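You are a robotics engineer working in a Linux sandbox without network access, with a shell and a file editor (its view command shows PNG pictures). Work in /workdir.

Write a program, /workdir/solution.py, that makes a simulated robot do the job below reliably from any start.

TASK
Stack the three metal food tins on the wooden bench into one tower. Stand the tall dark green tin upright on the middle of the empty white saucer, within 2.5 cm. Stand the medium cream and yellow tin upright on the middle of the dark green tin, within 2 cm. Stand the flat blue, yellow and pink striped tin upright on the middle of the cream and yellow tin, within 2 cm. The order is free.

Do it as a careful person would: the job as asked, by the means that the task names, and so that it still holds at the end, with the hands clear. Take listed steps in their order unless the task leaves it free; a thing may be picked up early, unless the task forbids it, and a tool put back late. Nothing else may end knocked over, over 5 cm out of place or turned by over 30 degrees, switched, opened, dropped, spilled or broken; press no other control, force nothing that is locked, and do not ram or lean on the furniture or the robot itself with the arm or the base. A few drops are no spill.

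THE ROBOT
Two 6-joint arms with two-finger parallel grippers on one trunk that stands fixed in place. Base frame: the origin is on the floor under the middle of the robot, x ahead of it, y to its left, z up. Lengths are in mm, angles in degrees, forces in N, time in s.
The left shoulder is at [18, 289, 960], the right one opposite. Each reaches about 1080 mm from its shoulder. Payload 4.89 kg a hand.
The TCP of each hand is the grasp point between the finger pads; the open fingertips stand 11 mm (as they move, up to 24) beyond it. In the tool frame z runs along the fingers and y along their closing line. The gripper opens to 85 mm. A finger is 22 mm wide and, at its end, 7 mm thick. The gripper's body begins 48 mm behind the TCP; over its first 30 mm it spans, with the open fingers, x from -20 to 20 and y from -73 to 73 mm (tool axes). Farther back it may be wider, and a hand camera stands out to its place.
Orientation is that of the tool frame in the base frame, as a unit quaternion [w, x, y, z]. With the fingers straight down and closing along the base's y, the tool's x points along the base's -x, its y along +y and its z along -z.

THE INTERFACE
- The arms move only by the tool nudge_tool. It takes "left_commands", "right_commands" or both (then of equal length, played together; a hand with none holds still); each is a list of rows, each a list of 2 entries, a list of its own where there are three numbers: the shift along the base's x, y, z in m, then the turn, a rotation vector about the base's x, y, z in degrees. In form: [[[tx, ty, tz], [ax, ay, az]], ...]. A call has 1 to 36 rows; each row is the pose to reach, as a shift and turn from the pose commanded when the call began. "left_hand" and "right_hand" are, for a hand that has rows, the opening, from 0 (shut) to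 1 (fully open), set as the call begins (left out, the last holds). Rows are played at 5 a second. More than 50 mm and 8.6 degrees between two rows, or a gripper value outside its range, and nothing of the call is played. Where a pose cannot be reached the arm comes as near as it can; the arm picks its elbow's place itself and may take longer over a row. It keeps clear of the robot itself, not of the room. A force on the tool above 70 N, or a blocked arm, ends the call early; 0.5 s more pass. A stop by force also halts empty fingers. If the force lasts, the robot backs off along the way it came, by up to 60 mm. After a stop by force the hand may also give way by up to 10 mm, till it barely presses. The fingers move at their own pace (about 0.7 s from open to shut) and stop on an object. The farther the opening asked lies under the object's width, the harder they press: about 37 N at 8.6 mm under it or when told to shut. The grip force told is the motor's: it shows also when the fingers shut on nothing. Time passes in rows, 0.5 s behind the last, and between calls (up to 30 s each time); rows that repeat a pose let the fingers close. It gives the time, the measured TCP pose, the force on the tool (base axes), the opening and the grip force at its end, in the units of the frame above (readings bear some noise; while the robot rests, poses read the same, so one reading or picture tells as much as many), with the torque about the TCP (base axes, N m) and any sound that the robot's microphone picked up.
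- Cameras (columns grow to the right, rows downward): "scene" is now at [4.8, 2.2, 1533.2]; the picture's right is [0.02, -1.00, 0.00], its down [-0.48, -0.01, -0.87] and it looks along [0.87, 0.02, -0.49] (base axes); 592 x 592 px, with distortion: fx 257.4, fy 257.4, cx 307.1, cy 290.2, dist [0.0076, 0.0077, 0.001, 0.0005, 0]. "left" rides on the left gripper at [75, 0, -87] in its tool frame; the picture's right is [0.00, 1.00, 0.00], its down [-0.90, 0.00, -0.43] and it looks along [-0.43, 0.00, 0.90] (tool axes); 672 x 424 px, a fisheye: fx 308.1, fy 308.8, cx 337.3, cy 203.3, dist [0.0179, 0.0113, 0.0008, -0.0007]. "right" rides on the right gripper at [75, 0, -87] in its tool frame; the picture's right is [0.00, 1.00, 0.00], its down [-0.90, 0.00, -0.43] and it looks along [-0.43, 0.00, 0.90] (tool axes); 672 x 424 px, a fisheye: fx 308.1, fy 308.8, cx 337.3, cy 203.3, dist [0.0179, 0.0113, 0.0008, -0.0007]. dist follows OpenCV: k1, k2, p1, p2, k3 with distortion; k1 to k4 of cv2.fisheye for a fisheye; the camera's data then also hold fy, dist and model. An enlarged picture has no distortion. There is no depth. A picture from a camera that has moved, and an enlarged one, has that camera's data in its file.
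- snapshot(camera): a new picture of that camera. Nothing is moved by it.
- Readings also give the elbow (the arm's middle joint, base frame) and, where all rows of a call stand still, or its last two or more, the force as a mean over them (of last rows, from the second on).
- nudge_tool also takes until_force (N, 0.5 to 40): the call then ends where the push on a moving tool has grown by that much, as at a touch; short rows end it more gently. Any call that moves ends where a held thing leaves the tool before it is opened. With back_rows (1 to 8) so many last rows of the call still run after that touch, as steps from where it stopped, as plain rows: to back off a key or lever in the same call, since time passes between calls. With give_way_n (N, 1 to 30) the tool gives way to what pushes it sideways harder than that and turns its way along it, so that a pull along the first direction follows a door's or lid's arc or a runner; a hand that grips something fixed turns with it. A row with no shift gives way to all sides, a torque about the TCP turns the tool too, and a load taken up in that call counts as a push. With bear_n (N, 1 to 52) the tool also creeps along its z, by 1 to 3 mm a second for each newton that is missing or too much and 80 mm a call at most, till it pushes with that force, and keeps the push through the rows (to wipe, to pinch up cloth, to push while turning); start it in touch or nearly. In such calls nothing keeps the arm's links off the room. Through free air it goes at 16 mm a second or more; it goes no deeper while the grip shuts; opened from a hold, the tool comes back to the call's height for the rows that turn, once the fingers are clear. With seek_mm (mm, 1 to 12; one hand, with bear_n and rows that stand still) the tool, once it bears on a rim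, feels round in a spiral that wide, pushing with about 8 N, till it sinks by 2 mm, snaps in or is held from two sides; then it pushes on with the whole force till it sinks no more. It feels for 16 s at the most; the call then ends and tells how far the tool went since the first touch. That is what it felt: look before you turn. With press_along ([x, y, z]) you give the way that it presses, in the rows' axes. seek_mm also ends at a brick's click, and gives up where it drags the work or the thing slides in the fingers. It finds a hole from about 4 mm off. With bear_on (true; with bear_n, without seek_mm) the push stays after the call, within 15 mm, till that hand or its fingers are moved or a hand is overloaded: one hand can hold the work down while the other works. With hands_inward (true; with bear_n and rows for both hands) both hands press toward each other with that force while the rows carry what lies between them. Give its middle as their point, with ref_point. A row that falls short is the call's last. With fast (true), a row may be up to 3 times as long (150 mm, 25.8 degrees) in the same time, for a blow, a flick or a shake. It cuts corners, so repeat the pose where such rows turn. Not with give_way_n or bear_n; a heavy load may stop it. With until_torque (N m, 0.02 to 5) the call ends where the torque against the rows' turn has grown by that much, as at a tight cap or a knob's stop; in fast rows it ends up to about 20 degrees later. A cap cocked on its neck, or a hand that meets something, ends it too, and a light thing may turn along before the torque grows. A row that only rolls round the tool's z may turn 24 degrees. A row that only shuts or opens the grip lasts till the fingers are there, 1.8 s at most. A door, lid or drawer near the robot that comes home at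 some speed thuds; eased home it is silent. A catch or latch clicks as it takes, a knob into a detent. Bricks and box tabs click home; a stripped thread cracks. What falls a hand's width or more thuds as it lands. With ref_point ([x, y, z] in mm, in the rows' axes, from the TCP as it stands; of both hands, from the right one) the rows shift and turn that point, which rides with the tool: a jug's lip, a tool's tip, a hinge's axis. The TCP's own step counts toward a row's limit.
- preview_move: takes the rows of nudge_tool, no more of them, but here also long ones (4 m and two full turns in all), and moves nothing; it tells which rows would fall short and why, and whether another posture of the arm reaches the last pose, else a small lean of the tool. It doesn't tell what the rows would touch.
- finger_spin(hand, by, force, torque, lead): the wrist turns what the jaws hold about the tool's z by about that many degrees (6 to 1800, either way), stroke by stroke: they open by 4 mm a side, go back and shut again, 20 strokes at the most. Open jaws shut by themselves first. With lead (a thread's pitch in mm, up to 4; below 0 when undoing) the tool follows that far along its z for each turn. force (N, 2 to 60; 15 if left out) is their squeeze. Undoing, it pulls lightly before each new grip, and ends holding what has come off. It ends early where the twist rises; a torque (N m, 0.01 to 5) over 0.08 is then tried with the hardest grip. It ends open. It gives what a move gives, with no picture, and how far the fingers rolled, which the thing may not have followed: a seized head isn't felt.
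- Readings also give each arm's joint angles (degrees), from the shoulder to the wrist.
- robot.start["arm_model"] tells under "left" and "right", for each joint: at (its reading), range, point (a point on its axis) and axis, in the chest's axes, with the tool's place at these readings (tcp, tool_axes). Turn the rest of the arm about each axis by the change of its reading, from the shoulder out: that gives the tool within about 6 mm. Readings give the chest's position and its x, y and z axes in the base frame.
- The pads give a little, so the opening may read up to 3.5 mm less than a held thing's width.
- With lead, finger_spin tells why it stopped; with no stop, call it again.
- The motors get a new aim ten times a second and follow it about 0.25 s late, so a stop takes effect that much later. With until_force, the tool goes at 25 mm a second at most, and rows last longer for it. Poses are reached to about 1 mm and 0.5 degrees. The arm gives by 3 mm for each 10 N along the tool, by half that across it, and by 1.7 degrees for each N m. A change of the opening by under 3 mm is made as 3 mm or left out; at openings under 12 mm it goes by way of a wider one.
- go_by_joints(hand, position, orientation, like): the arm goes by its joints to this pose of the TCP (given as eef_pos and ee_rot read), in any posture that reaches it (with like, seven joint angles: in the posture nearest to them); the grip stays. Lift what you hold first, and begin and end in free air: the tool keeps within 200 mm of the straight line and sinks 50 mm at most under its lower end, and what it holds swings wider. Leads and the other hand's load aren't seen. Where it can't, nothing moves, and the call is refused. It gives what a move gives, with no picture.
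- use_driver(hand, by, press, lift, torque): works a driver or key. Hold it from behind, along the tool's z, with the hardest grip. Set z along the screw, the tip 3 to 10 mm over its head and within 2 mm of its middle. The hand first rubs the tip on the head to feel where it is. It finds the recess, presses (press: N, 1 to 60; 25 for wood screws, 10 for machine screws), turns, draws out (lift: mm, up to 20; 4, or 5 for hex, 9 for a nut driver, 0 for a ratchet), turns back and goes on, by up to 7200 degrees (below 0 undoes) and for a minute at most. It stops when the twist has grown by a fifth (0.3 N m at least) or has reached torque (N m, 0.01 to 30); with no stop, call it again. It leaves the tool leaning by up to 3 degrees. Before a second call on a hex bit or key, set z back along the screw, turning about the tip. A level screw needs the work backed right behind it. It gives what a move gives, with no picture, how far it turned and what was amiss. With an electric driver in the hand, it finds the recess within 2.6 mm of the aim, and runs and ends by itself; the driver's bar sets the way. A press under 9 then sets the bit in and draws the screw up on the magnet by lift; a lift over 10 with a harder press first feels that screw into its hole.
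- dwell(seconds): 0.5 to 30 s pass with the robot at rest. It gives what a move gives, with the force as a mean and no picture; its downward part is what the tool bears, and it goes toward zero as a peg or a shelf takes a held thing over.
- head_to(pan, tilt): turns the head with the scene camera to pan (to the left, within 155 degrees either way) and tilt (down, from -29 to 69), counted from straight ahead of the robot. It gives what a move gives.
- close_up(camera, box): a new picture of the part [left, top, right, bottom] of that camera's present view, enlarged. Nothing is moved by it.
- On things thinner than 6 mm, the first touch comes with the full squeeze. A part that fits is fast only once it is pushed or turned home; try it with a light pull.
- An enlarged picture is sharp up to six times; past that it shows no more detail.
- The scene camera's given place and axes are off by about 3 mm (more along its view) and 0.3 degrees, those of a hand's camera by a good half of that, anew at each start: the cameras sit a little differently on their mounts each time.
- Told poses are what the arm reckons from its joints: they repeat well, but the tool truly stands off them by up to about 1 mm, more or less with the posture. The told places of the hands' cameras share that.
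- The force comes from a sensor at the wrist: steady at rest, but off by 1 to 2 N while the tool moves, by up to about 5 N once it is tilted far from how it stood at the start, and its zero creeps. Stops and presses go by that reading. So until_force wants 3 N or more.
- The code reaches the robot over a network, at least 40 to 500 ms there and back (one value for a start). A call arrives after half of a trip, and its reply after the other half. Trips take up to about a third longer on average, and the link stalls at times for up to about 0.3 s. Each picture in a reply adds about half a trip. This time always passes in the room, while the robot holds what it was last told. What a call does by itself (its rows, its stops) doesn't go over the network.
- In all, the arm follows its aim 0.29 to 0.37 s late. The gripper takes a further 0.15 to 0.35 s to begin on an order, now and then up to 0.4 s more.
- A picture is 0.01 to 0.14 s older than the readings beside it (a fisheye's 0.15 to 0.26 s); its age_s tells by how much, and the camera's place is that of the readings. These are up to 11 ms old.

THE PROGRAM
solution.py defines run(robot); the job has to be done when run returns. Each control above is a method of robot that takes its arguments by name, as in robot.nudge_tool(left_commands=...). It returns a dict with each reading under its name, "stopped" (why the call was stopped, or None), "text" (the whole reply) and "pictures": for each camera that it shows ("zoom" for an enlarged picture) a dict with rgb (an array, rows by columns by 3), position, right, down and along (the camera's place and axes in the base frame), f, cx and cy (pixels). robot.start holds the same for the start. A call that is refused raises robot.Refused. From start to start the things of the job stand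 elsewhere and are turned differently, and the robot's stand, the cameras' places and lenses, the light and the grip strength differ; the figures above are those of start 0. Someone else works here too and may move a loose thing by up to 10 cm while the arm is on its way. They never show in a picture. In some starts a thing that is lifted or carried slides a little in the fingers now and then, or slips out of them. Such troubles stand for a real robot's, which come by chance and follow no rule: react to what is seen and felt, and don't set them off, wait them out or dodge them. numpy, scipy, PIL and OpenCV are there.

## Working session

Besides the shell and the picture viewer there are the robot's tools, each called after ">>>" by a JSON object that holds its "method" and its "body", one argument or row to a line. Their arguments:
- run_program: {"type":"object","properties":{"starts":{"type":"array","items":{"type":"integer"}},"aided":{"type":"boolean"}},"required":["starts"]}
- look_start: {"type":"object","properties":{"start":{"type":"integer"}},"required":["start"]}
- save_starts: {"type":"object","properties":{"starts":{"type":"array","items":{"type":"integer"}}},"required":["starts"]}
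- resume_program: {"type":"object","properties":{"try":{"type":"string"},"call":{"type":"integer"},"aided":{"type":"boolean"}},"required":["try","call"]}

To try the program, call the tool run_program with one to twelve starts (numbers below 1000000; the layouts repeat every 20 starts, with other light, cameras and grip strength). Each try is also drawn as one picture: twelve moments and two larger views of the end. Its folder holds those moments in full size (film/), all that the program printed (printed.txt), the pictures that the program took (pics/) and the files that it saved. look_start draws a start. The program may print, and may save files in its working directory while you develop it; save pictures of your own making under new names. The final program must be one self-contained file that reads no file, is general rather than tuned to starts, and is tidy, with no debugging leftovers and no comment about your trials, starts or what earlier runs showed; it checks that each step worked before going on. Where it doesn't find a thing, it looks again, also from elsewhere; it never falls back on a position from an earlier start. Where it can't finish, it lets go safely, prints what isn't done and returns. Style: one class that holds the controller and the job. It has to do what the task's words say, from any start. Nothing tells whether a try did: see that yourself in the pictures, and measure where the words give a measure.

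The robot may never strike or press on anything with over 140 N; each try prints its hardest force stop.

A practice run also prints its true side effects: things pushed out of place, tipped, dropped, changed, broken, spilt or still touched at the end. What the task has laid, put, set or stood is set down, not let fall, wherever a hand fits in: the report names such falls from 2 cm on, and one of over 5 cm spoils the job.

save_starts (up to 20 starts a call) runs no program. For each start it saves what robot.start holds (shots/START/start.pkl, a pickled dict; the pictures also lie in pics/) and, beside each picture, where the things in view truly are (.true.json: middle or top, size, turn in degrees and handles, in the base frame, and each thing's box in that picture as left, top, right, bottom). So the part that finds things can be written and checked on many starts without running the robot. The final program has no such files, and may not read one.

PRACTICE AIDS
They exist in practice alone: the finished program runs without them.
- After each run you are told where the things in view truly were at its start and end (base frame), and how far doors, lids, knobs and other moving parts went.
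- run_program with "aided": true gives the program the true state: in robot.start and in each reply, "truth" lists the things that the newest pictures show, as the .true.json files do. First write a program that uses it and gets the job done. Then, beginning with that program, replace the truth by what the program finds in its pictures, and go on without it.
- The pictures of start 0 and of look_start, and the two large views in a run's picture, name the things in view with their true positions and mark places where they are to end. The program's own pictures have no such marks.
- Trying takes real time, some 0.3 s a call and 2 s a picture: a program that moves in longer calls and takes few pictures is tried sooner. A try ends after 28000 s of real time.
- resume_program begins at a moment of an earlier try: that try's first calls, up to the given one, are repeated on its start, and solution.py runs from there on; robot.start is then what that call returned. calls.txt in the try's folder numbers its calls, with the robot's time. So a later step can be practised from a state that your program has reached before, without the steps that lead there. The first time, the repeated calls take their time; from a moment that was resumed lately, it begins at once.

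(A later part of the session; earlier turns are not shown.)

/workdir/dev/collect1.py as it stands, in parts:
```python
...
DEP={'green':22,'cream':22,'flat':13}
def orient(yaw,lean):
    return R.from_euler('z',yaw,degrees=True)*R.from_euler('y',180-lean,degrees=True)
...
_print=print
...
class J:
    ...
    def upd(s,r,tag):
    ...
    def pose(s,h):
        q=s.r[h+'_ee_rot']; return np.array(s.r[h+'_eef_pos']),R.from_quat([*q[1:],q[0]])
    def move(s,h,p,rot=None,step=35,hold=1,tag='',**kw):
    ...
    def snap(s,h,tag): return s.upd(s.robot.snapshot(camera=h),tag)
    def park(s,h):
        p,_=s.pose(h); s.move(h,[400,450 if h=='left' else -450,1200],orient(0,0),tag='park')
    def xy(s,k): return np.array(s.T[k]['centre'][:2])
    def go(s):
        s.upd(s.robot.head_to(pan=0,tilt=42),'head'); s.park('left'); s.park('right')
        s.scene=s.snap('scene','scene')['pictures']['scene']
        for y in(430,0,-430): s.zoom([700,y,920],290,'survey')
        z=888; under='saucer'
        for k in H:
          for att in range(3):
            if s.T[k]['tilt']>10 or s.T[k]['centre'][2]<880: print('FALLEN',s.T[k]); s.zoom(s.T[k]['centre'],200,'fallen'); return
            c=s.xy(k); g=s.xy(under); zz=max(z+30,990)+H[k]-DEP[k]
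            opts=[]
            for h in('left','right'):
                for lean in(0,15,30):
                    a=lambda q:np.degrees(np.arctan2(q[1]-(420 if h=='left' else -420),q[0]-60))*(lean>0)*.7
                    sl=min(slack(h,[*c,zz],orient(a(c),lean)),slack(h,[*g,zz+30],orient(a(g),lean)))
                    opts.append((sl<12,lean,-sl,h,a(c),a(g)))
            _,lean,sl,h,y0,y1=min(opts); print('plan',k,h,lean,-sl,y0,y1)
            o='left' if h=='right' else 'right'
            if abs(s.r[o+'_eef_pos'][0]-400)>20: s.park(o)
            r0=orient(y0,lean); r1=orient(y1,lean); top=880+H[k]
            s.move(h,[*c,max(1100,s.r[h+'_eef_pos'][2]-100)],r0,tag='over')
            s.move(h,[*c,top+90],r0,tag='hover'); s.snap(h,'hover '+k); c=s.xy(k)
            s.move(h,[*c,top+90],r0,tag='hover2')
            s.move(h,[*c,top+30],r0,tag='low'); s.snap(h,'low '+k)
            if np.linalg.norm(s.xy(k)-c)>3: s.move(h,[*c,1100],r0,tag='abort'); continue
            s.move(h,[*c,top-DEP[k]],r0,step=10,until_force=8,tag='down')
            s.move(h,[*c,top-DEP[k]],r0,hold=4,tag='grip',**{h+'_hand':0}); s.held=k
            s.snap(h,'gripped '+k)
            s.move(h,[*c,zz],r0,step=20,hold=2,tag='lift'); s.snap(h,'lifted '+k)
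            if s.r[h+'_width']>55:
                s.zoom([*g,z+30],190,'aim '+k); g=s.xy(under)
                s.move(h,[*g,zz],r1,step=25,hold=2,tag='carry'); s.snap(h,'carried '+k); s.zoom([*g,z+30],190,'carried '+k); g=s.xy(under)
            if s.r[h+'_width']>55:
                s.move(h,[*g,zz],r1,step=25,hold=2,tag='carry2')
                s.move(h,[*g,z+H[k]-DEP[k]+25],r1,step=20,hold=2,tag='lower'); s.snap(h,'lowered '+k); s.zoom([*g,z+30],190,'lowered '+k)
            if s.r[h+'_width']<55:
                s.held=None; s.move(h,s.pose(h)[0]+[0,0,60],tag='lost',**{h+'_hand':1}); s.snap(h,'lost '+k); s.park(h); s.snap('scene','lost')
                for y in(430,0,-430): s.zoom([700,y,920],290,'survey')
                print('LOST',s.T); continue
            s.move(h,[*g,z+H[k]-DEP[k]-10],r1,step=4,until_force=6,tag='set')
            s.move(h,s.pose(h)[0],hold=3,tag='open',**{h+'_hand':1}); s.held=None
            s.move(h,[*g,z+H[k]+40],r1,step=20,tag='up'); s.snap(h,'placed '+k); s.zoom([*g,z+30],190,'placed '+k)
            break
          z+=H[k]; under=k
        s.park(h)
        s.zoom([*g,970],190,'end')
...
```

```bash
cd /workdir; head -c 3600 runs/004_start4/printed.txt
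```

```text
-- plain (0, 0)
 touch tin [  0.   0. 928.] 0 [888.0, 968.0] saucer [0. 0.] 0 tcp [-3.000e-01 -2.000e-01  9.461e+02] [0.1, -0.3, -1.9] stopped in row 6 (right hand): the force on the tool changed by as much as was asked; the commanded pose now lies on the row's line, as far along as t
 open tin [  0.   0. 928.] 0 [888.0, 968.0] saucer [0. 0.] 0 tcp [-3.000e-01 -2.000e-01  9.461e+02] [0.2, -0.1, 0.2] 
 regrip tin [  0.   0. 928.] 1 [887.0, 968.0] saucer [0. 0.] 0 tcp [-3.000e-01 -3.000e-01  9.463e+02] [-0.1, -0.3, 0.4] 
-- press (0, 0)
 touch tin [  0.   0. 928.] 0 [887.0, 968.0] saucer [0. 0.] 0 tcp [ 0.000e+00 -3.000e-01  9.464e+02] [-0.2, -0.1, -1.6] stopped in row 6 (right hand): the force on the tool changed by as much as was asked; the commanded pose now lies on the row's line, as far along as t
 pressed tin [  1.   0. 928.] 2 [886.0, 969.0] saucer [0. 0.] 0 tcp [ 1.10e+00 -3.00e-01  9.46e+02] [1.1, -0.6, 15.2] 
 open tin [  1.   0. 928.] 3 [885.0, 970.0] saucer [0. 0.] 0 tcp [ 1.100e+00 -4.000e-01  9.459e+02] [0.1, -0.2, 0.4] 
 regrip tin [  1.   0. 928.] 3 [885.0, 970.0] saucer [0. 0.] 0 tcp [ 0.000e+00 -5.000e-01  9.359e+02] [0.1, -0.2, -0.1] 
-- plain (2, 0)
 touch tin [  4.   0. 930.] 3 [888.0, 972.0] saucer [0. 0.] 0 tcp [2.400e+00 2.000e-01 9.394e+02] [-0.4, -0.4, -2.1] stopped in row 5 (right hand): the force on the tool changed by as much as was asked; the commanded pose now lies on the row's line, as far along as t
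 open tin [ -1.   0. 927.] 4 [884.0, 970.0] saucer [0. 0.] 0 tcp [2.400e+00 2.000e-01 9.394e+02] [0.3, -0.1, -0.1] 
 regrip tin [ -1.   0. 927.] 4 [884.0, 970.0] saucer [0. 0.] 0 tcp [-1.000e+00 -1.000e-01  9.446e+02] [0.7, 0.2, -0.4] 
-- plain (0, 4)
 touch tin [  0.   4. 930.] 3 [887.0, 972.0] saucer [0. 0.] 0 tcp [8.000e-01 3.800e+00 9.469e+02] [1.2, -0.8, -2.1] stopped in row 6 (right hand): the force on the tool changed by as much as was asked; the commanded pose now lies on the row's line, as far along as t
 open tin [  0.   1. 927.] 4 [884.0, 971.0] saucer [0. 0.] 0 tcp [-1.000e-01  3.900e+00  9.468e+02] [0.5, -0.3, 0.2] 
 regrip tin [  0.   1. 928.] 3 [885.0, 970.0] saucer [0. 1.] 0 tcp [-2.000e-01  9.000e-01  9.453e+02] [0.8, -0.1, 0.2] 
-- plain (8, 0)
 touch tin [  8.   0. 930.] 1 [889.0, 971.0] saucer [0. 0.] 1 tcp [7.30e+00 2.00e-01 9.49e+02] [-1.5, 0.2, 0.5] stopped in row 6 (right hand): the force on the tool changed by as much as was asked; the commanded pose now lies on the row's line, as far along as t
 open tin [  0.   0. 927.] 4 [885.0, 970.0] saucer [0. 1.] 0 tcp [7.600e+00 1.000e-01 9.485e+02] [0.6, 0.1, 0.2] 
 regrip tin [  0.   0. 927.] 4 [885.0, 970.0] saucer [0. 1.] 0 tcp [  0.    1.  945.4] [0.7, -0.2, -0.2] 
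-- seek (0, 0)
 touch tin [  0.   0. 927.] 4 [885.0, 970.0] saucer [0. 1.] 0 tcp [1.000e-01 9.000e-01 9.455e+02] [0.4, -0.2, -1.4] stopped in row 6 (right hand): the force on the tool changed by as much as was asked; the commanded pose now lies on the row's line, as far along as t
 seek tin [  0.   0. 925.] 0 [885.0, 965.0] saucer [-1. -1.] 0 tcp [ -1.   -1.1 942.6] [2.2, 0.5, 3.8] 
99.3 head pan, tilt: [0.0, 42.0]
 open tin [  0.   0. 925.] 0 [885.0, 965.0] saucer [-1. -1.] 0 tcp [ -1.1  -1.2 942.6] [0.2, -0.4, -0.1] 
 regrip tin [  0.   0. 925.] 0 [885.0, 965.0] saucer [-1. -1.] 0 tcp [ -1.3  -1.2 939.2] [-0.6, -0.2, 1.0] 
-- seek (2, 0)
 touch tin [  2.   1. 929.] 1 [888.0, 969.0] saucer [-1. -1.] 0 tcp [ 8.000e-01 -3.000e-01  9.426e+02] [0.4, -0.3, -2.9] stopped in row 5 (right hand): the force on the tool changed by as much as was asked; the commanded pose now lies on the 
```

```bash
cd /workdir; python - <<'E'
s=open('/workdir/dev/collect1.py').read()
s=s.replace("""s.move(h,[*c,top-DEP[k]],r0,step=10,until_force=8,tag='down')
""","""if s.move(h,[*c,top-DEP[k]],r0,step=10,until_force=8,tag='down')['stopped']: s.move(h,[*c,1100]); return
""")
s=s.replace("""            s.move(h,s.pose(h)[0],hold=3,tag='open'""","""            if k=='green': s.move(h,s.pose(h)[0],hold=3,bear_n=8,seek_mm=4,tag='seek')
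            s.move(h,s.pose(h)[0],hold=3,tag='open'""")
open('/workdir/dev/collect1.py','w').write(s)
open('/workdir/solution.py','w').write(s)
E
```

```text
(no output)
```

>>> {"method": "run_program", "body": {
  "starts": [11,12,13,14,15,16,17,18,19,20,23,26],
  "aided": true
}}

```text
start 11: the program ran to its end; ended at 131 s after 102 calls; force stops 0; side effects: tuna was dropped, not set down; picture: runs/005_start11/film.png
truly, at the start (base frame, mm): tin of red peppers middle [690.0, -396.0, 920.0], turned 87.0 degrees; saucer middle [697.0, 43.0, 888.0], turned -35.0 degrees; tin of sweetcorn middle [686.0, -180.0, 910.0], turned -89.0 degrees; tin of tuna middle [663.0, 290.0, 898.0], turned 108.0 degrees; lid of the almonds jar middle [850.0, 124.0, 994.0], turned -90.0 degrees; bunch of grapes middle [840.0, -389.0, 907.0], turned 180.0 degrees; jar of almonds middle [850.0, 124.0, 939.0], turned -90.0 degrees; bunch of grapes middle [840.0, -464.0, 907.0], turned 180.0 degrees; grape dish middle [840.0, -426.0, 891.0], turned 180.0 degrees
truly, at the end (base frame, mm): tin of red peppers middle [696.0, 43.0, 927.0], turned 86.0 degrees; saucer middle [697.0, 43.0, 888.0], turned -42.0 degrees; tin of sweetcorn middle [696.0, 43.0, 998.0], turned -83.0 degrees; tin of tuna middle [722.0, 230.0, 898.0], turned 110.0 degrees; bottle of cultured milk cap middle [820.0, 470.0, 1073.0], turned -90.0 degrees
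truly, parts that move: grape press ram slides from 0 (shut) to 62 (open) mm: -0 at the start, -0 to -0 on the way, -0 at the end; bread grater crank turns from 0 (shut) to 360 (open) degrees: 0 at the start, 0 to 0 on the way, 0 at the end; almond mill crank turns from 0 (shut) to 360 (open) degrees: 0 at the start, 0 to 0 on the way, 0 at the end; yoghurt maker start button slides from 0 (shut) to 3 (open) mm: -0 at the start, -0 to -0 on the way, -0 at the end

start 12: the program ran to its end; ended at 143 s after 90 calls; force stops 0; side effects: none; picture: runs/005_start12/film.png
truly, at the start (base frame, mm): tin of red peppers middle [673.0, -259.0, 920.0], turned -123.0 degrees; saucer middle [695.0, 107.0, 888.0], turned -21.0 degrees; tin of sweetcorn middle [665.0, -72.0, 910.0], turned 31.0 degrees; tin of tuna middle [676.0, 361.0, 898.0], turned 31.0 degrees; lid of the almonds jar middle [850.0, 204.0, 994.0], turned -90.0 degrees; jar of almonds middle [850.0, 204.0, 939.0], turned -90.0 degrees; crumb dish middle [850.0, 44.0, 903.0], turned -180.0 degrees; almond dish middle [850.0, 344.0, 903.0], turned -180.0 degrees
truly, at the end (base frame, mm): tin of red peppers middle [694.0, 110.0, 925.0], turned -119.0 degrees; saucer middle [693.0, 110.0, 888.0], turned -20.0 degrees; tin of sweetcorn middle [695.0, 110.0, 995.0], turned 30.0 degrees; tin of tuna middle [695.0, 110.0, 1043.0], turned 31.0 degrees; bottle of cultured milk cap middle [820.0, 520.0, 1073.0], turned -90.0 degrees
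truly, parts that move: bread grater crank turns from 0 (shut) to 360 (open) degrees: 0 at the start, 0 to 0 on the way, 0 at the end; grape press ram slides from 0 (shut) to 62 (open) mm: -0 at the start, -0 to -0 on the way, -0 at the end; almond mill crank turns from 0 (shut) to 360 (open) degrees: 0 at the start, 0 to 0 on the way, 0 at the end; yoghurt maker start button slides from 0 (shut) to 3 (open) mm: -0 at the start, -0 to -0 on the way, -0 at the end

start 13: the program ran to its end; ended at 132 s after 83 calls; force stops 0; side effects: none; picture: runs/005_start13/film.png
truly, at the start (base frame, mm): tin of red peppers middle [682.0, -518.0, 920.0], turned 106.0 degrees; saucer middle [685.0, -1.0, 888.0], turned -11.0 degrees; tin of sweetcorn middle [719.0, -297.0, 910.0], turned -104.0 degrees; tin of tuna middle [747.0, 129.0, 898.0], turned -96.0 degrees
truly, at the end (base frame, mm): tin of red peppers middle [690.0, -2.0, 925.0], turned 106.0 degrees; saucer middle [690.0, -1.0, 888.0], turned -11.0 degrees; tin of sweetcorn middle [690.0, -2.0, 995.0], turned -101.0 degrees; tin of tuna middle [690.0, -2.0, 1043.0], turned -96.0 degrees; bottle of cultured milk cap middle [820.0, 520.0, 1073.0], turned -90.0 degrees
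truly, parts that move: grape press ram slides from 0 (shut) to 62 (open) mm: -0 at the start, -0 to -0 on the way, -0 at the end; wine cask tap turns from 0 (shut) to 90 (open) degrees: 0 at the start, 0 to 0 on the way, 0 at the end; almond mill crank turns from 0 (shut) to 360 (open) degrees: 0 at the start, 0 to 0 on the way, 0 at the end; bread grater crank turns from 0 (shut) to 360 (open) degrees: 0 at the start, 0 to 0 on the way, 0 at the end

start 14: the program ran to its end; ended at 144 s after 101 calls; force stops 0; side effects: none; picture: runs/005_start14/film.png
truly, at the start (base frame, mm): tin of red peppers middle [621.0, -354.0, 920.0], turned 68.0 degrees; saucer middle [637.0, -54.0, 888.0], turned 77.0 degrees; tin of sweetcorn middle [661.0, -199.0, 910.0], turned 147.0 degrees; tin of tuna middle [637.0, 398.0, 898.0], turned -61.0 degrees; lid of the almonds jar middle [800.0, 90.0, 994.0], turned -90.0 degrees; jar of almonds middle [800.0, 90.0, 939.0], turned -90.0 degrees; dry crust middle [771.0, -220.0, 898.0], turned -180.0 degrees
truly, at the end (base frame, mm): tin of red peppers middle [639.0, -60.0, 925.0], turned 64.0 degrees; saucer middle [639.0, -59.0, 888.0], turned 73.0 degrees; tin of sweetcorn middle [638.0, -60.0, 995.0], turned 150.0 degrees; tin of tuna middle [639.0, -59.0, 1043.0], turned -63.0 degrees; bottle of cultured milk cap middle [770.0, 520.0, 1073.0], turned -90.0 degrees; bottle of cultured milk middle [770.0, 520.0, 979.0], turned -90.0 degrees
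truly, parts that move: grape press ram slides from 0 (shut) to 62 (open) mm: -0 at the start, -0 to -0 on the way, -0 at the end; bread grater crank turns from 0 (shut) to 360 (open) degrees: 0 at the start, 0 to 0 on the way, 0 at the end; almond mill crank turns from 0 (shut) to 360 (open) degrees: 0 at the start, 0 to 0 on the way, 0 at the end; yoghurt maker start button slides from 0 (shut) to 3 (open) mm: -0 at the start, -0 to -0 on the way, -0 at the end

start 15: the program ran to its end; ended at 135 s after 90 calls; force stops 0; side effects: none; picture: runs/005_start15/film.png
truly, at the start (base frame, mm): tin of red peppers middle [617.0, -353.0, 920.0], turned 162.0 degrees; saucer middle [670.0, 76.0, 888.0], turned -9.0 degrees; tin of sweetcorn middle [652.0, -58.0, 910.0], turned -3.0 degrees; tin of tuna middle [669.0, 242.0, 898.0], turned -121.0 degrees; bunch of grapes middle [790.0, -317.0, 907.0], turned 180.0 degrees; bunch of grapes middle [790.0, -392.0, 907.0], turned 180.0 degrees; grape dish middle [790.0, -354.0, 891.0], turned 180.0 degrees; small glass middle [760.0, -524.0, 925.0], turned 180.0 degrees; dry crust middle [771.0, -114.0, 898.0], turned -180.0 degrees; dry crust middle [810.0, -138.0, 897.0], turned -179.0 degrees; crust dish middle [800.0, -114.0, 889.0], turned 180.0 degrees; dry crust middle [816.0, -88.0, 898.0], turned -180.0 degrees; clay wine jug middle [709.0, -720.0, 940.0], turned 180.0 degrees
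truly, at the end (base frame, mm): tin of red peppers middle [673.0, 82.0, 925.0], turned 162.0 degrees; saucer middle [673.0, 82.0, 888.0], turned -10.0 degrees; tin of sweetcorn middle [673.0, 82.0, 995.0], turned -3.0 degrees; tin of tuna middle [673.0, 82.0, 1043.0], turned -120.0 degrees; bottle of cultured milk cap middle [770.0, 520.0, 1073.0], turned -90.0 degrees; bottle of cultured milk middle [770.0, 520.0, 979.0], turned -90.0 degrees
truly, parts that move: grape press ram slides from 0 (shut) to 62 (open) mm: -0 at the start, -0 to -0 on the way, -0 at the end; bread grater crank turns from 0 (shut) to 360 (open) degrees: 0 at the start, 0 to 0 on the way, 0 at the end; almond mill crank turns from 0 (shut) to 360 (open) degrees: 0 at the start, 0 to 0 on the way, 0 at the end; yoghurt maker start button slides from 0 (shut) to 3 (open) mm: -0 at the start, -0 to -0 on the way, -0 at the end

start 16: the program ran to its end; ended at 155 s after 90 calls; force stops 0; side effects: none; picture: runs/005_start16/film.png
truly, at the start (base frame, mm): tin of red peppers middle [614.0, -250.0, 920.0], turned 180.0 degrees; saucer middle [624.0, 59.0, 888.0], turned -87.0 degrees; tin of sweetcorn middle [623.0, -111.0, 910.0], turned -64.0 degrees; tin of tuna middle [621.0, 342.0, 898.0], turned 33.0 degrees; bunch of grapes middle [744.0, -363.0, 907.0], turned 180.0 degrees; dry crust middle [725.0, -160.0, 898.0], turned -180.0 degrees; dry crust middle [764.0, -184.0, 897.0], turned -179.0 degrees; grape dish middle [744.0, -400.0, 891.0], turned 180.0 degrees; crust dish middle [754.0, -160.0, 889.0], turned 180.0 degrees; bunch of grapes middle [744.0, -438.0, 907.0], turned 180.0 degrees; dry crust middle [770.0, -134.0, 898.0], turned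 -180.0 degrees; lid of the almonds jar middle [754.0, 150.0, 994.0], turned -90.0 degrees; small glass middle [714.0, -570.0, 925.0], turned 180.0 degrees; crumb dish middle [754.0, -10.0, 903.0], turned 180.0 degrees; jar of almonds middle [754.0, 150.0, 939.0], turned -90.0 degrees; almond dish middle [754.0, 290.0, 903.0], turned 180.0 degrees
truly, at the end (base frame, mm): tin of red peppers middle [624.0, 55.0, 927.0], turned 180.0 degrees; saucer middle [625.0, 55.0, 888.0], turned -92.0 degrees; tin of sweetcorn middle [625.0, 56.0, 998.0], turned -65.0 degrees; tin of tuna middle [624.0, 55.0, 1046.0], turned 33.0 degrees; bottle of cultured milk cap middle [770.0, 520.0, 1073.0], turned -90.0 degrees; small glass middle [714.0, -570.0, 925.0], turned 180.0 degrees; bottle of cultured milk middle [770.0, 520.0, 979.0], turned -90.0 degrees
truly, parts that move: bread grater crank turns from 0 (shut) to 360 (open) degrees: 0 at the start, 0 to 0 on the way, 0 at the end; grape press ram slides from 0 (shut) to 62 (open) mm: -0 at the start, -0 to -0 on the way, -0 at the end; almond mill crank turns from 0 (shut) to 360 (open) degrees: 0 at the start, 0 to 0 on the way, 0 at the end; yoghurt maker start button slides from 0 (shut) to 3 (open) mm: -0 at the start, -0 to -0 on the way, -0 at the end

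start 17: the program ran to its end; ended at 177 s after 101 calls; force stops 0; side effects: none; picture: runs/005_start17/film.png
truly, at the start (base frame, mm): tin of red peppers middle [666.0, -402.0, 920.0], turned -74.0 degrees; saucer middle [684.0, 47.0, 888.0], turned -70.0 degrees; tin of sweetcorn middle [675.0, -171.0, 910.0], turned -11.0 degrees; tin of tuna middle [680.0, 223.0, 898.0], turned -167.0 degrees; bunch of grapes middle [840.0, -400.0, 907.0], turned 180.0 degrees; bunch of grapes middle [840.0, -475.0, 907.0], turned 180.0 degrees; grape dish middle [840.0, -437.0, 891.0], turned 180.0 degrees; lid of the almonds jar middle [850.0, 113.0, 994.0], turned -90.0 degrees
truly, at the end (base frame, mm): tin of red peppers middle [688.0, 48.0, 925.0], turned -81.0 degrees; saucer middle [688.0, 48.0, 888.0], turned -72.0 degrees; tin of sweetcorn middle [688.0, 48.0, 995.0], turned -9.0 degrees; tin of tuna middle [689.0, 49.0, 1043.0], turned -167.0 degrees; bottle of cultured milk cap middle [820.0, 520.0, 1073.0], turned -90.0 degrees
truly, parts that move: grape press ram slides from 0 (shut) to 62 (open) mm: -0 at the start, -0 to -0 on the way, -0 at the end; almond mill crank turns from 0 (shut) to 360 (open) degrees: 0 at the start, 0 to 0 on the way, 0 at the end; bread grater crank turns from 0 (shut) to 360 (open) degrees: 0 at the start, 0 to 0 on the way, 0 at the end; yoghurt maker start button slides from 0 (shut) to 3 (open) mm: -0 at the start, -0 to -0 on the way, -0 at the end

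start 18: the program ran to its end; ended at 135 s after 90 calls; force stops 0; side effects: none; picture: runs/005_start18/film.png
truly, at the start (base frame, mm): tin of red peppers middle [632.0, -274.0, 920.0], turned -161.0 degrees; saucer middle [666.0, 151.0, 888.0], turned -16.0 degrees; tin of sweetcorn middle [628.0, -54.0, 910.0], turned 34.0 degrees; tin of tuna middle [620.0, 290.0, 898.0], turned -19.0 degrees; lid of the almonds jar middle [800.0, 247.0, 994.0], turned -90.0 degrees; jar of almonds middle [800.0, 247.0, 939.0], turned -90.0 degrees; bunch of grapes middle [790.0, -266.0, 907.0], turned 180.0 degrees; crumb dish middle [800.0, 87.0, 903.0], turned 180.0 degrees; bunch of grapes middle [790.0, -341.0, 907.0], turned 180.0 degrees; grape dish middle [790.0, -303.0, 891.0], turned 180.0 degrees; dry crust middle [771.0, -63.0, 898.0], turned -180.0 degrees; small glass middle [760.0, -473.0, 925.0], turned 180.0 degrees; almond dish middle [800.0, 387.0, 903.0], turned 180.0 degrees; dry crust middle [810.0, -87.0, 897.0], turned -179.0 degrees
truly, at the end (base frame, mm): tin of red peppers middle [669.0, 151.0, 927.0], turned -143.0 degrees; saucer middle [669.0, 151.0, 888.0], turned -20.0 degrees; tin of sweetcorn middle [667.0, 150.0, 997.0], turned 35.0 degrees; tin of tuna middle [666.0, 151.0, 1046.0], turned -18.0 degrees; bottle of cultured milk cap middle [770.0, 570.0, 1073.0], turned -90.0 degrees
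truly, parts that move: grape press ram slides from 0 (shut) to 62 (open) mm: -0 at the start, -0 to -0 on the way, -0 at the end; bread grater crank turns from 0 (shut) to 360 (open) degrees: 0 at the start, 0 to 0 on the way, 0 at the end; almond mill crank turns from 0 (shut) to 360 (open) degrees: 0 at the start, 0 to 0 on the way, 0 at the end; yoghurt maker start button slides from 0 (shut) to 3 (open) mm: -0 at the start, -0 to -0 on the way, -0 at the end

start 19: the program ran to its end; ended at 146 s after 108 calls; force stops 0; side effects: none; picture: runs/005_start19/film.png
truly, at the start (base frame, mm): tin of red peppers middle [664.0, -168.0, 920.0], turned -170.0 degrees; saucer middle [639.0, 101.0, 888.0], turned 117.0 degrees; tin of sweetcorn middle [614.0, -45.0, 910.0], turned -136.0 degrees; tin of tuna middle [640.0, 341.0, 898.0], turned 97.0 degrees; lid of the almonds jar middle [800.0, 186.0, 994.0], turned -90.0 degrees; jar of almonds middle [800.0, 186.0, 939.0], turned -90.0 degrees; dry crust middle [771.0, -124.0, 898.0], turned -180.0 degrees; dry crust middle [810.0, -148.0, 897.0], turned -179.0 degrees; crust dish middle [800.0, -124.0, 889.0], turned 180.0 degrees; dry crust middle [816.0, -98.0, 898.0], turned -180.0 degrees; almond dish middle [800.0, 326.0, 903.0], turned 180.0 degrees; bunch of grapes middle [790.0, -327.0, 907.0], turned 180.0 degrees; crumb dish middle [800.0, 26.0, 903.0], turned 180.0 degrees; bottle of cultured milk cap middle [770.0, 520.0, 1073.0], turned -90.0 degrees; grape dish middle [790.0, -364.0, 891.0], turned 180.0 degrees; bunch of grapes middle [790.0, -402.0, 907.0], turned 180.0 degrees
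truly, at the end (base frame, mm): tin of red peppers middle [640.0, 99.0, 927.0], turned -170.0 degrees; saucer middle [639.0, 99.0, 888.0], turned 112.0 degrees; tin of sweetcorn middle [640.0, 99.0, 997.0], turned -135.0 degrees; tin of tuna middle [640.0, 100.0, 1046.0], turned 99.0 degrees; bottle of cultured milk cap middle [770.0, 520.0, 1073.0], turned -90.0 degrees; bottle of cultured milk middle [770.0, 520.0, 979.0], turned -90.0 degrees
truly, parts that move: bread grater crank turns from 0 (shut) to 360 (open) degrees: 0 at the start, 0 to 0 on the way, 0 at the end; almond mill crank turns from 0 (shut) to 360 (open) degrees: 0 at the start, 0 to 0 on the way, 0 at the end; yoghurt maker start button slides from 0 (shut) to 3 (open) mm: -0 at the start, -0 to -0 on the way, -0 at the end

start 20: the program ran to its end; ended at 152 s after 101 calls; force stops 0; side effects: none; picture: runs/005_start20/film.png
truly, at the start (base frame, mm): tin of red peppers middle [675.0, -260.0, 920.0], turned -161.0 degrees; saucer middle [739.0, 19.0, 888.0], turned 106.0 degrees; tin of sweetcorn middle [722.0, -115.0, 910.0], turned -104.0 degrees; tin of tuna middle [735.0, 285.0, 898.0], turned -63.0 degrees; lid of the almonds jar middle [880.0, 150.0, 994.0], turned -90.0 degrees; jar of almonds middle [880.0, 150.0, 939.0], turned -90.0 degrees; dry crust middle [851.0, -160.0, 898.0], turned -180.0 degrees; almond dish middle [880.0, 290.0, 903.0], turned 180.0 degrees; bottle of cultured milk cap middle [820.0, 520.0, 1073.0], turned -90.0 degrees; bunch of grapes middle [870.0, -363.0, 907.0], turned 180.0 degrees
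truly, at the end (base frame, mm): tin of red peppers middle [735.0, 27.0, 925.0], turned -161.0 degrees; saucer middle [735.0, 27.0, 888.0], turned 100.0 degrees; tin of sweetcorn middle [735.0, 27.0, 995.0], turned -103.0 degrees; tin of tuna middle [735.0, 27.0, 1043.0], turned -62.0 degrees; bottle of cultured milk cap middle [820.0, 520.0, 1073.0], turned -90.0 degrees
truly, parts that move: bread grater crank turns from 0 (shut) to 360 (open) degrees: 0 at the start, 0 to 0 on the way, 0 at the end; grape press ram slides from 0 (shut) to 62 (open) mm: -0 at the start, -0 to -0 on the way, -0 at the end; almond mill crank turns from 0 (shut) to 360 (open) degrees: 0 at the start, 0 to 0 on the way, 0 at the end; yoghurt maker start button slides from 0 (shut) to 3 (open) mm: -0 at the start, -0 to -0 on the way, -0 at the end

start 23: the program ran to its end; ended at 115 s after 77 calls; force stops 0; side effects: none; picture: runs/005_start23/film.png
truly, at the start (base frame, mm): tin of red peppers middle [632.0, -261.0, 920.0], turned -48.0 degrees; saucer middle [670.0, 160.0, 888.0], turned 180.0 degrees; tin of sweetcorn middle [654.0, 41.0, 910.0], turned 52.0 degrees; tin of tuna middle [631.0, 377.0, 898.0], turned -92.0 degrees; lid of the almonds jar middle [800.0, 240.0, 994.0], turned -90.0 degrees; jar of almonds middle [800.0, 240.0, 939.0], turned -90.0 degrees; dry crust middle [771.0, -70.0, 898.0], turned -180.0 degrees; bunch of grapes middle [790.0, -273.0, 907.0], turned 180.0 degrees; dry crust middle [810.0, -94.0, 897.0], turned -179.0 degrees; crust dish middle [800.0, -70.0, 889.0], turned 180.0 degrees; crumb dish middle [800.0, 80.0, 903.0], turned 180.0 degrees; dry crust middle [816.0, -44.0, 898.0], turned -180.0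 degrees; grape dish middle [790.0, -310.0, 891.0], turned 180.0 degrees; bunch of grapes middle [790.0, -348.0, 907.0], turned 180.0 degrees; bottle of cultured milk cap middle [770.0, 520.0, 1073.0], turned -90.0 degrees; almond dish middle [800.0, 380.0, 903.0], turned 180.0 degrees
truly, at the end (base frame, mm): tin of red peppers middle [673.0, 165.0, 925.0], turned -31.0 degrees; saucer middle [673.0, 165.0, 888.0], turned 176.0 degrees; tin of sweetcorn middle [678.0, 58.0, 910.0], turned 49.0 degrees; tin of tuna middle [631.0, 377.0, 898.0], turned -92.0 degrees; crumb dish middle [800.0, 80.0, 903.0], turned 180.0 degrees; lid of the almonds jar middle [800.0, 240.0, 994.0], turned -90.0 degrees; dry crust middle [771.0, -70.0, 898.0], turned -180.0 degrees; dry crust middle [816.0, -44.0, 898.0], turned -180.0 degrees; jar of almonds middle [800.0, 240.0, 939.0], turned -90.0 degrees; crust dish middle [800.0, -70.0, 889.0], turned 180.0 degrees; dry crust middle [810.0, -94.0, 897.0], turned -179.0 degrees; almond mill crank middle [1030.0, 113.0, 958.0], turned to 0.0 degrees (shut 0.0, open 360.0); almond dish middle [800.0, 380.0, 903.0], turned 180.0 degrees; bunch of grapes middle [790.0, -273.0, 907.0], turned 180.0 degrees; grape dish middle [790.0, -310.0, 891.0], turned 180.0 degrees
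truly, parts that move: bread grater crank turns from 0 (shut) to 360 (open) degrees: 0 at the start, 0 to 0 on the way, 0 at the end; grape press ram slides from 0 (shut) to 62 (open) mm: -0 at the start, -0 to -0 on the way, -0 at the end; almond mill crank turns from 0 (shut) to 360 (open) degrees: 0 at the start, 0 to 0 on the way, 0 at the end

start 26: the program ran to its end; ended at 121 s after 83 calls; force stops 0; side effects: none; picture: runs/005_start26/film.png
truly, at the start (base frame, mm): tin of red peppers middle [632.0, -263.0, 920.0], turned 76.0 degrees; saucer middle [641.0, 55.0, 888.0], turned 64.0 degrees; tin of sweetcorn middle [616.0, -122.0, 910.0], turned -177.0 degrees; tin of tuna middle [637.0, 255.0, 898.0], turned -30.0 degrees; dry crust middle [771.0, -191.0, 898.0], turned -180.0 degrees; bunch of grapes middle [790.0, -394.0, 907.0], turned 180.0 degrees; dry crust middle [810.0, -215.0, 897.0], turned -179.0 degrees; crust dish middle [800.0, -191.0, 889.0], turned 180.0 degrees; dry crust middle [816.0, -165.0, 898.0], turned -180.0 degrees; grape dish middle [790.0, -431.0, 891.0], turned 180.0 degrees; bunch of grapes middle [790.0, -469.0, 907.0], turned 180.0 degrees; lid of the almonds jar middle [800.0, 119.0, 994.0], turned -90.0 degrees; crumb dish middle [800.0, -41.0, 903.0], turned 180.0 degrees
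truly, at the end (base frame, mm): tin of red peppers middle [640.0, 54.0, 927.0], turned 76.0 degrees; saucer middle [640.0, 54.0, 888.0], turned 50.0 degrees; tin of sweetcorn middle [640.0, 54.0, 997.0], turned -176.0 degrees; tin of tuna middle [640.0, 54.0, 1045.0], turned -30.0 degrees; bottle of cultured milk cap middle [770.0, 520.0, 1073.0], turned -90.0 degrees; bottle of cultured milk middle [770.0, 520.0, 979.0], turned -90.0 degrees
truly, parts that move: bread grater crank turns from 0 (shut) to 360 (open) degrees: 0 at the start, 0 to 0 on the way, 0 at the end; almond mill crank turns from 0 (shut) to 360 (open) degrees: 0 at the start, 0 to 0 on the way, 0 at the end; yoghurt maker start button slides from 0 (shut) to 3 (open) mm: -0 at the start, -0 to -0 on the way, -0 at the end
```

```bash
cd /workdir/runs; for d in 005_start*; do echo == $d; grep -E "MOVED|heard|FALL|held thing|seek" $d/log.txt | sed -e 's/ err [0-9.]* / /' -e 's/stopped in row \([0-9]*\) .*held thing.*/SLIP row \1/' | cut -c1-330; done
```

```text
== 005_start11
  48.6 seek           right at [696.4, 43.2, 945.8] w 73.5 g 44.2 f [0.16, -0.28, 4.66] ([-1.0, -0.0, -18.0], 4)  [('the right tool went since the first touch', [-1.3, 0.4, -0.3])]
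MOVED flat [663.0, 290.0, 898.0] -> [730.0, 228.0, 898.0] 0 at low 88.9
 104.3 lift           left at [729.8, 228.0, 1001.9] w 18.1 g 0.1 f [0.2, -0.4, 0.0] ([-9.0, 1.0, -104.0], 0) SLIP row 6
 124.5 lift           left at [720.8, 228.9, 1037.0] w 0.0 g 18.7 f [0.8, -0.5, -0.3] ([1.0, 1.0, -139.0], 0) SLIP row 7
== 005_start12
MOVED green [673.0, -259.0, 920.0] -> [713.0, -219.0, 920.0] 0 at low 14.4
MOVED saucer [695.0, 107.0, 888.0] -> [693.0, 110.0, 888.0] 0 at seek 45.2
  62.6 seek           right at [692.7, 111.0, 942.3] w 73.7 g 38.2 f [-0.33, 0.33, 4.82] ([0.0, -1.0, -17.0], 0)  [('the right tool went since the first touch', [-1.9, 3.4, -3.6])]
== 005_start13
MOVED saucer [685.0, -1.0, 888.0] -> [690.0, -1.0, 888.0] 0 at seek 36.8
  54.2 seek           right at [690.2, -1.6, 942.1] w 74.0 g 38.3 f [-0.86, -0.08, 4.33] ([-0.0, 1.0, -17.0], 0)  [('the right tool went since the first touch', [5.4, -0.5, -3.0])]
== 005_start14
MOVED saucer [637.0, -54.0, 888.0] -> [639.0, -59.0, 888.0] 0 at seek 33.6
  51.0 seek           right at [639.6, -59.2, 943.8] w 73.1 g 26.0 f [-0.52, -0.71, 4.44] ([-1.0, 0.0, -19.0], 0)  [('the right tool went since the first touch', [2.4, -5.2, -3.9])]
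 102.1 lift           left at [636.9, 398.2, 987.4] w 21.8 g 1.5 f [-0.1, -0.3, -0.4] ([0.0, 1.0, -89.0], 0) SLIP row 5
== 005_start15
MOVED green [617.0, -353.0, 920.0] -> [638.0, -375.0, 920.0] 0 at low 13.4
MOVED saucer [670.0, 76.0, 888.0] -> [673.0, 82.0, 888.0] 0 at seek 42.8
  60.2 seek           right at [673.8, 82.5, 942.2] w 74.1 g 28.0 f [-0.34, -0.62, 4.34] ([-1.0, -0.0, -17.0], 0)  [('the right tool went since the first touch', [3.2, 6.8, -3.5])]
== 005_start16
MOVED green [614.0, -250.0, 920.0] -> [654.0, -282.0, 920.0] 0 at low 16.4
MOVED saucer [624.0, 59.0, 888.0] -> [625.0, 55.0, 888.0] 0 at seek 50.4
  68.0 seek           right at [623.8, 55.6, 945.6] w 74.0 g 36.5 f [-0.12, 0.66, 4.42] ([-1.0, -1.0, -18.0], 3)  [('the right tool went since the first touch', [-0.5, -3.7, -0.6])]
== 005_start17
MOVED saucer [684.0, 47.0, 888.0] -> [688.0, 48.0, 888.0] 0 at seek 42.4
  60.0 seek           right at [689.0, 47.9, 944.4] w 73.3 g 32.6 f [-0.36, -0.37, 3.92] ([-1.0, 0.0, -19.0], 0)  [('the right tool went since the first touch', [4.9, 0.9, -3.8])]
  82.9 lift           right at [674.5, -170.6, 1003.6] w 14.8 g 1.2 f [0.5, 0.1, -0.4] ([-0.0, -0.0, -94.0], 0) SLIP row 5
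== 005_start18
MOVED green [632.0, -274.0, 920.0] -> [660.0, -218.0, 920.0] 0 at low 13.3
MOVED green [660.0, -218.0, 920.0] -> [673.0, -193.0, 920.0] 0 at low green 14.6
MOVED saucer [666.0, 151.0, 888.0] -> [669.0, 152.0, 888.0] 0 at seek 42.8
  60.2 seek           right at [669.6, 151.0, 944.2] w 73.6 g 25.9 f [-0.84, -0.02, 3.69] ([0.0, 0.0, -16.0], 4)  [('the right tool went since the first touch', [3.1, 0.0, -1.6])]
== 005_start19
MOVED green [664.0, -168.0, 920.0] -> [628.0, -223.0, 920.0] 0 at low 13.3
  29.2 lift           right at [628.3, -223.6, 1017.9] w 0.0 g 15.0 f [0.0, 0.3, 0.1] ([-0.0, 1.0, -98.0], 0) SLIP row 5
  77.1 seek           right at [640.9, 98.9, 943.7] w 73.3 g 20.9 f [0.05, 0.1, 4.85] ([-1.0, 0.0, -17.0], 3)  [('the right tool went since the first touch', [1.8, -2.1, -2.4])]
== 005_start20
MOVED saucer [739.0, 19.0, 888.0] -> [735.0, 27.0, 888.0] 0 at seek 35.7
  53.1 seek           right at [735.8, 27.1, 940.2] w 74.0 g 21.5 f [0.12, -1.0, 4.42] ([-1.0, -0.0, -15.0], 0)  [('the right tool went since the first touch', [-3.3, 8.5, -5.4])]
 108.6 lift           left at [734.7, 284.8, 1012.9] w 33.3 g 2.7 f [-0.4, 0.2, -0.2] ([0.0, 4.0, -115.0], 0) SLIP row 6
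== 005_start23
  21.6 lift           right at [632.0, -260.7, 1017.6] w 34.3 g 2.3 f [0.6, -0.5, 0.4] ([-2.0, 1.0, -98.0], 0) SLIP row 5
MOVED saucer [670.0, 160.0, 888.0] -> [673.0, 165.0, 888.0] 0 at seek 52.6
  69.9 seek           right at [673.4, 163.5, 945.7] w 73.3 g 39.7 f [0.03, -0.19, 4.91] ([-0.0, 2.0, -21.0], 0)  [('the right tool went since the first touch', [3.1, 3.6, -3.7])]
  95.4 lift           left at [653.7, 42.0, 1035.3] w 15.6 g 1.9 f [-0.4, 0.0, -0.1] ([24.0, 16.0, -125.0], 0) SLIP row 7
== 005_start26
  50.5 seek           right at [641.2, 54.1, 945.1] w 73.6 g 36.7 f [0.48, -0.46, 4.3] ([-1.0, -0.0, -18.0], 3)  [('the right tool went since the first touch', [-0.4, -0.8, -0.9])]
```

```bash
cd /workdir; grep -A40 "plan flat" runs/005_start11/log.txt | grep -E "grip|lift|down|plan|lost" | cut -c1-260 | tail -9; echo; grep -hE " lift " runs/00[35]_start*/{log,printed}.txt 2>/dev/null | grep -v "held thing" | sed -e 's/.*w \([0-9.]*\) g.*(\[\(.*\)\], \([0-9]*\)).*/\1 \2 tilt \3/' | awk '{print int($1+0.5),$4,$6}' | sort | uniq -c | tr '\n' ';'
python - <<'E'
s=open('/workdir/dev/collect1.py').read()
s=s[:s.index("    def go(s):")]+'''    def go(s):
        s.upd(s.robot.head_to(pan=0,tilt=42),'head'); s.park('left'); h='right'; k='green'; r0=orient(0,0)
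        s.snap('scene','s'); rng=np.random.default_rng(int(s.xy('saucer')[0]))
        home=s.xy(k); res={}
        def grab():
            c=s.xy(k); z=s.T[k]['centre'][2]+18; s.move(h,[*c,z],r0,step=15); s.move(h,[*c,z],hold=4,right_hand=0); s.held=k
        s.move(h,[*home,1100],r0); s.move(h,[*home,990],r0)
        def call(rows,**kw): return s.upd(s.robot.nudge_tool(right_commands=rows,**kw),'p')
        O=[0,0,0]
        for rep in range(3):
          for mode in ['twist','twistgive','cone','circle','seek2']:
            grab(); s.move(h,s.pose(h)[0]+[0,0,110],step=30); q=s.xy('saucer')+rng.normal(0,1.2,2); y0=s.T['saucer']['yaw']; g=s.xy('saucer')
            s.move(h,[*q,1048],r0,step=45)
            if s.r[h+'_width']<60: s.move(h,s.pose(h)[0],hold=4,right_hand=1); s.move(h,[*s.xy(k),1040]); s.move(h,[*s.xy(k),990]); continue
            s.move(h,[*q,956],r0,hold=2); s.move(h,[*q,936],r0,step=4,until_force=6); z0=s.r[h+'_eef_pos'][2]
            a=np.arange(1,37)*np.pi/3
            if mode=='twist': call([[O,[0,0,8*np.sin(t)]] for t in a[:24]],bear_n=7)
            if mode=='twistgive': call([[O,[0,0,8*np.sin(t)]] for t in a[:24]],bear_n=7,give_way_n=1)
            if mode=='cone': call([[O,[2.5*np.cos(t)*(1-i/35),2.5*np.sin(t)*(1-i/35),0]] for i,t in enumerate(a)],bear_n=7,ref_point=[0,0,-58])
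            if mode=='circle': call([[[.004*np.cos(t)*(1-i/35),.004*np.sin(t)*(1-i/35),0],O] for i,t in enumerate(a)],bear_n=7)
            if mode=='seek2': call([[O,O]]*3,bear_n=8,seek_mm=2)
            zz=s.T[k]['centre'][2]; dz=s.r[h+'_eef_pos'][2]-z0
            s.move(h,s.pose(h)[0],hold=5,right_hand=1); s.held=None
            res.setdefault(mode,[]).append((int(zz),round(dz,1),int(s.T[k]['centre'][2]),s.T[k]['tilt'],int((s.T['saucer']['yaw']-y0+180)%360-180),int(np.linalg.norm(s.xy('saucer')-g))))
            grab(); s.move(h,s.pose(h)[0]+[0,0,110],step=30); s.move(h,[*home,1048],r0,step=45); s.move(h,[*home,950],r0); s.move(h,[*home,925],r0,step=5,until_force=6); s.move(h,s.pose(h)[0],hold=4,right_hand=1); s.held=None
        for m in res: _print(m,res[m])
def run(robot): J(robot).go()
'''
open('/workdir/solution.py','w').write(s); open('/workdir/dev/seat.py','w').write(s)
E
```

```text
 100.2 down           left err 0.4 at [729.6, 228.1, 903.1] w 85.1 g 0.1 f [0.4, -0.3, 0.7]   
 102.5 grip           left err 0.7 at [730.5, 227.8, 903.4] w 68.0 g 42.9 f [0.27, -0.52, 0.64]   
 104.3 lift           left err 79.1 at [729.8, 228.0, 1001.9] w 18.1 g 0.1 f [0.2, -0.4, 0.0] ([-9.0, 1.0, -104.0], 0) stopped in row 6 (left hand): the held thing left the tool; the commanded pose is now the measured one 
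 105.7 lost           left err 0.4 at [730.1, 227.8, 1062.0] w 84.7 g 0.0 f [0.3, 0.0, 0.0]   
plan flat left 0 76.77771765521015 -0.0 -0.0
 119.7 down           left err 0.2 at [720.9, 228.8, 903.1] w 84.7 g 0.0 f [0.3, -0.4, 0.8]   
 122.0 grip           left err 0.5 at [721.0, 229.0, 903.5] w 68.0 g 44.1 f [-0.22, -0.86, 1.98]   
 124.5 lift           left err 44.0 at [720.8, 228.9, 1037.0] w 0.0 g 18.7 f [0.8, -0.5, -0.3] ([1.0, 1.0, -139.0], 0) stopped in row 7 (left hand): the held thing left the tool; the commanded pose is now the measured one 
 125.9 lost           left err 0.5 at [720.4, 228.9, 1097.3] w 85.1 g 0.2 f [0.6, -0.6, -0.5]   

      1 0 153.0, ->;      1 65 -7.0 0;      1 65 -8.0 0;      1 65 -9.0 0;      1 66 -28.0 6;      1 66 -7.0 0;     12 66 -8.0 0;      3 66 -8.0 1;      1 66 -9.0 0;      2 67 -12.0 0;      2 67 -5.0 1;      1 67 -6.0 0;      2 68 -4.0 0;      1 68 -4.0 1;      5 68 -5.0 0;      7 68 -6.0 0;      3 73 -18.0 0;      2 73 -19.0 0;      1 74 -17.0 0;      7 74 -18.0 0;      4 74 -18.0 1;      4 74 -19.0 0;      1 74 -20.0 0;
```

>>> {"method": "run_program", "body": {
  "starts": [4,26],
  "aided": true
}}

```text
start 4: the program ran to its end; ended at 610 s after 230 calls; force stops 0; side effects: none; picture: runs/006_start4/film.png
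truly, at the start (base frame, mm): tin of red peppers middle [670.0, -346.0, 920.0], turned -61.0 degrees; saucer middle [665.0, 36.0, 888.0], turned 26.0 degrees; tin of sweetcorn middle [621.0, -103.0, 910.0], turned -175.0 degrees; tin of tuna middle [656.0, 183.0, 898.0], turned -131.0 degrees; lid of the almonds jar middle [834.0, 100.0, 994.0], turned -90.0 degrees; bottle of cultured milk cap middle [770.0, 470.0, 1073.0], turned -90.0 degrees; dry crust middle [805.0, -210.0, 898.0], turned -180.0 degrees; jar of almonds middle [834.0, 100.0, 939.0], turned -90.0 degrees; almond dish middle [834.0, 240.0, 903.0], turned 180.0 degrees; dry crust middle [844.0, -234.0, 897.0], turned -179.0 degrees; crust dish middle [834.0, -210.0, 889.0], turned 180.0 degrees; bunch of grapes middle [824.0, -413.0, 907.0], turned 180.0 degrees; dry crust middle [850.0, -184.0, 898.0], turned -180.0 degrees; bottle of cultured milk middle [770.0, 470.0, 979.0], turned -90.0 degrees
truly, at the end (base frame, mm): tin of red peppers middle [670.0, -345.0, 920.0], turned -61.0 degrees; saucer middle [661.0, 34.0, 888.0], turned 18.0 degrees; tin of sweetcorn middle [621.0, -103.0, 910.0], turned -175.0 degrees; tin of tuna middle [656.0, 183.0, 898.0], turned -131.0 degrees; bunch of grapes middle [824.0, -413.0, 907.0], turned 180.0 degrees; grape dish middle [824.0, -450.0, 891.0], turned 180.0 degrees; dry crust middle [805.0, -210.0, 898.0], turned -180.0 degrees; dry crust middle [844.0, -234.0, 897.0], turned -179.0 degrees; bunch of grapes middle [824.0, -488.0, 907.0], turned 180.0 degrees; crust dish middle [834.0, -210.0, 889.0], turned 180.0 degrees; dry crust middle [850.0, -184.0, 898.0], turned -180.0 degrees; small glass middle [794.0, -620.0, 925.0], turned 180.0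 degrees; crumb dish middle [834.0, -60.0, 903.0], turned 180.0 degrees; bread grater crank middle [1030.0, -259.0, 958.0], turned to 0.0 degrees (shut 0.0, open 360.0); bottle of cultured milk cap middle [770.0, 470.0, 1073.0], turned -90.0 degrees; clay wine jug middle [709.0, -770.0, 940.0], turned 180.0 degrees
truly, parts that move: grape press ram slides from 0 (shut) to 62 (open) mm: -0 at the start, -0 to -0 on the way, -0 at the end; bread grater crank turns from 0 (shut) to 360 (open) degrees: 0 at the start, 0 to 0 on the way, 0 at the end; almond mill crank turns from 0 (shut) to 360 (open) degrees: 0 at the start, 0 to 0 on the way, 0 at the end
twist [(925, -3.5, 925, 0, -7, 0), (925, -2.8, 925, 0, -2, 1), (925, -3.8, 925, 0, 1, 2)]
twistgive [(925, -4.0, 925, 0, 0, 1), (925, -3.3, 925, 0, 0, 1), (925, -3.7, 925, 0, -1, 2)]
cone [(925, -3.4, 925, 0, 2, 1), (928, -0.7, 927, 4, -1, 2), (928, -0.3, 927, 4, 0, 1)]
circle [(925, -3.2, 925, 0, 1, 0), (925, -4.2, 925, 0, 4, 2), (925, -2.4, 925, 0, 1, 1)]
seek2 [(925, -3.8, 925, 0, -2, 2), (925, -3.5, 925, 0, -2, 2), (925, -4.2, 925, 0, -1, 4)]

start 26: the program ran to its end; ended at 566 s after 230 calls; force stops 0; side effects: none; picture: runs/006_start26/film.png
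truly, at the start (base frame, mm): tin of red peppers middle [632.0, -263.0, 920.0], turned 76.0 degrees; saucer middle [641.0, 55.0, 888.0], turned 64.0 degrees; tin of sweetcorn middle [616.0, -122.0, 910.0], turned -177.0 degrees; tin of tuna middle [637.0, 255.0, 898.0], turned -30.0 degrees; dry crust middle [771.0, -191.0, 898.0], turned -180.0 degrees; bunch of grapes middle [790.0, -394.0, 907.0], turned 180.0 degrees; dry crust middle [810.0, -215.0, 897.0], turned -179.0 degrees; crust dish middle [800.0, -191.0, 889.0], turned 180.0 degrees; dry crust middle [816.0, -165.0, 898.0], turned -180.0 degrees; grape dish middle [790.0, -431.0, 891.0], turned 180.0 degrees; bunch of grapes middle [790.0, -469.0, 907.0], turned 180.0 degrees; lid of the almonds jar middle [800.0, 119.0, 994.0], turned -90.0 degrees; crumb dish middle [800.0, -41.0, 903.0], turned 180.0 degrees
truly, at the end (base frame, mm): tin of red peppers middle [632.0, -263.0, 920.0], turned 79.0 degrees; saucer middle [648.0, 39.0, 888.0], turned 71.0 degrees; tin of sweetcorn middle [616.0, -122.0, 910.0], turned -177.0 degrees; tin of tuna middle [637.0, 255.0, 898.0], turned -30.0 degrees; dry crust middle [771.0, -191.0, 898.0], turned -180.0 degrees; dry crust middle [810.0, -215.0, 897.0], turned -179.0 degrees; crust dish middle [800.0, -191.0, 889.0], turned 180.0 degrees; bunch of grapes middle [790.0, -394.0, 907.0], turned 180.0 degrees; dry crust middle [816.0, -165.0, 898.0], turned -180.0 degrees; grape dish middle [790.0, -431.0, 891.0], turned 180.0 degrees; bunch of grapes middle [790.0, -469.0, 907.0], turned 180.0 degrees; crumb dish middle [800.0, -41.0, 903.0], turned 180.0 degrees; small glass middle [760.0, -601.0, 925.0], turned 180.0 degrees; bottle of cultured milk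 cap middle [770.0, 520.0, 1073.0], turned -90.0 degrees; bread grater crank middle [1030.0, -209.0, 958.0], turned to 0.0 degrees (shut 0.0, open 360.0); jar of almonds middle [800.0, 119.0, 939.0], turned -90.0 degrees
truly, parts that move: bread grater crank turns from 0 (shut) to 360 (open) degrees: 0 at the start, 0 to 0 on the way, 0 at the end; almond mill crank turns from 0 (shut) to 360 (open) degrees: 0 at the start, 0 to 0 on the way, 0 at the end
twist [(925, -3.6, 925, 0, 2, 1), (925, -3.8, 925, 0, -1, 3), (925, -3.2, 925, 0, 0, 0)]
twistgive [(925, -3.4, 925, 0, 0, 1), (925, -3.8, 925, 0, 1, 0), (925, -3.2, 925, 0, 1, 1)]
cone [(928, -0.3, 927, 4, 0, 1), (928, -1.1, 928, 4, -1, 1), (928, -0.5, 928, 4, -1, 1)]
circle [(925, -3.5, 925, 0, 6, 1), (925, -3.2, 925, 0, 4, 1), (925, -3.4, 925, 0, 2, 2)]
seek2 [(925, -3.5, 925, 0, -1, 2), (925, -3.6, 925, 0, -3, 3), (925, -3.4, 925, 0, -2, 2)]
```

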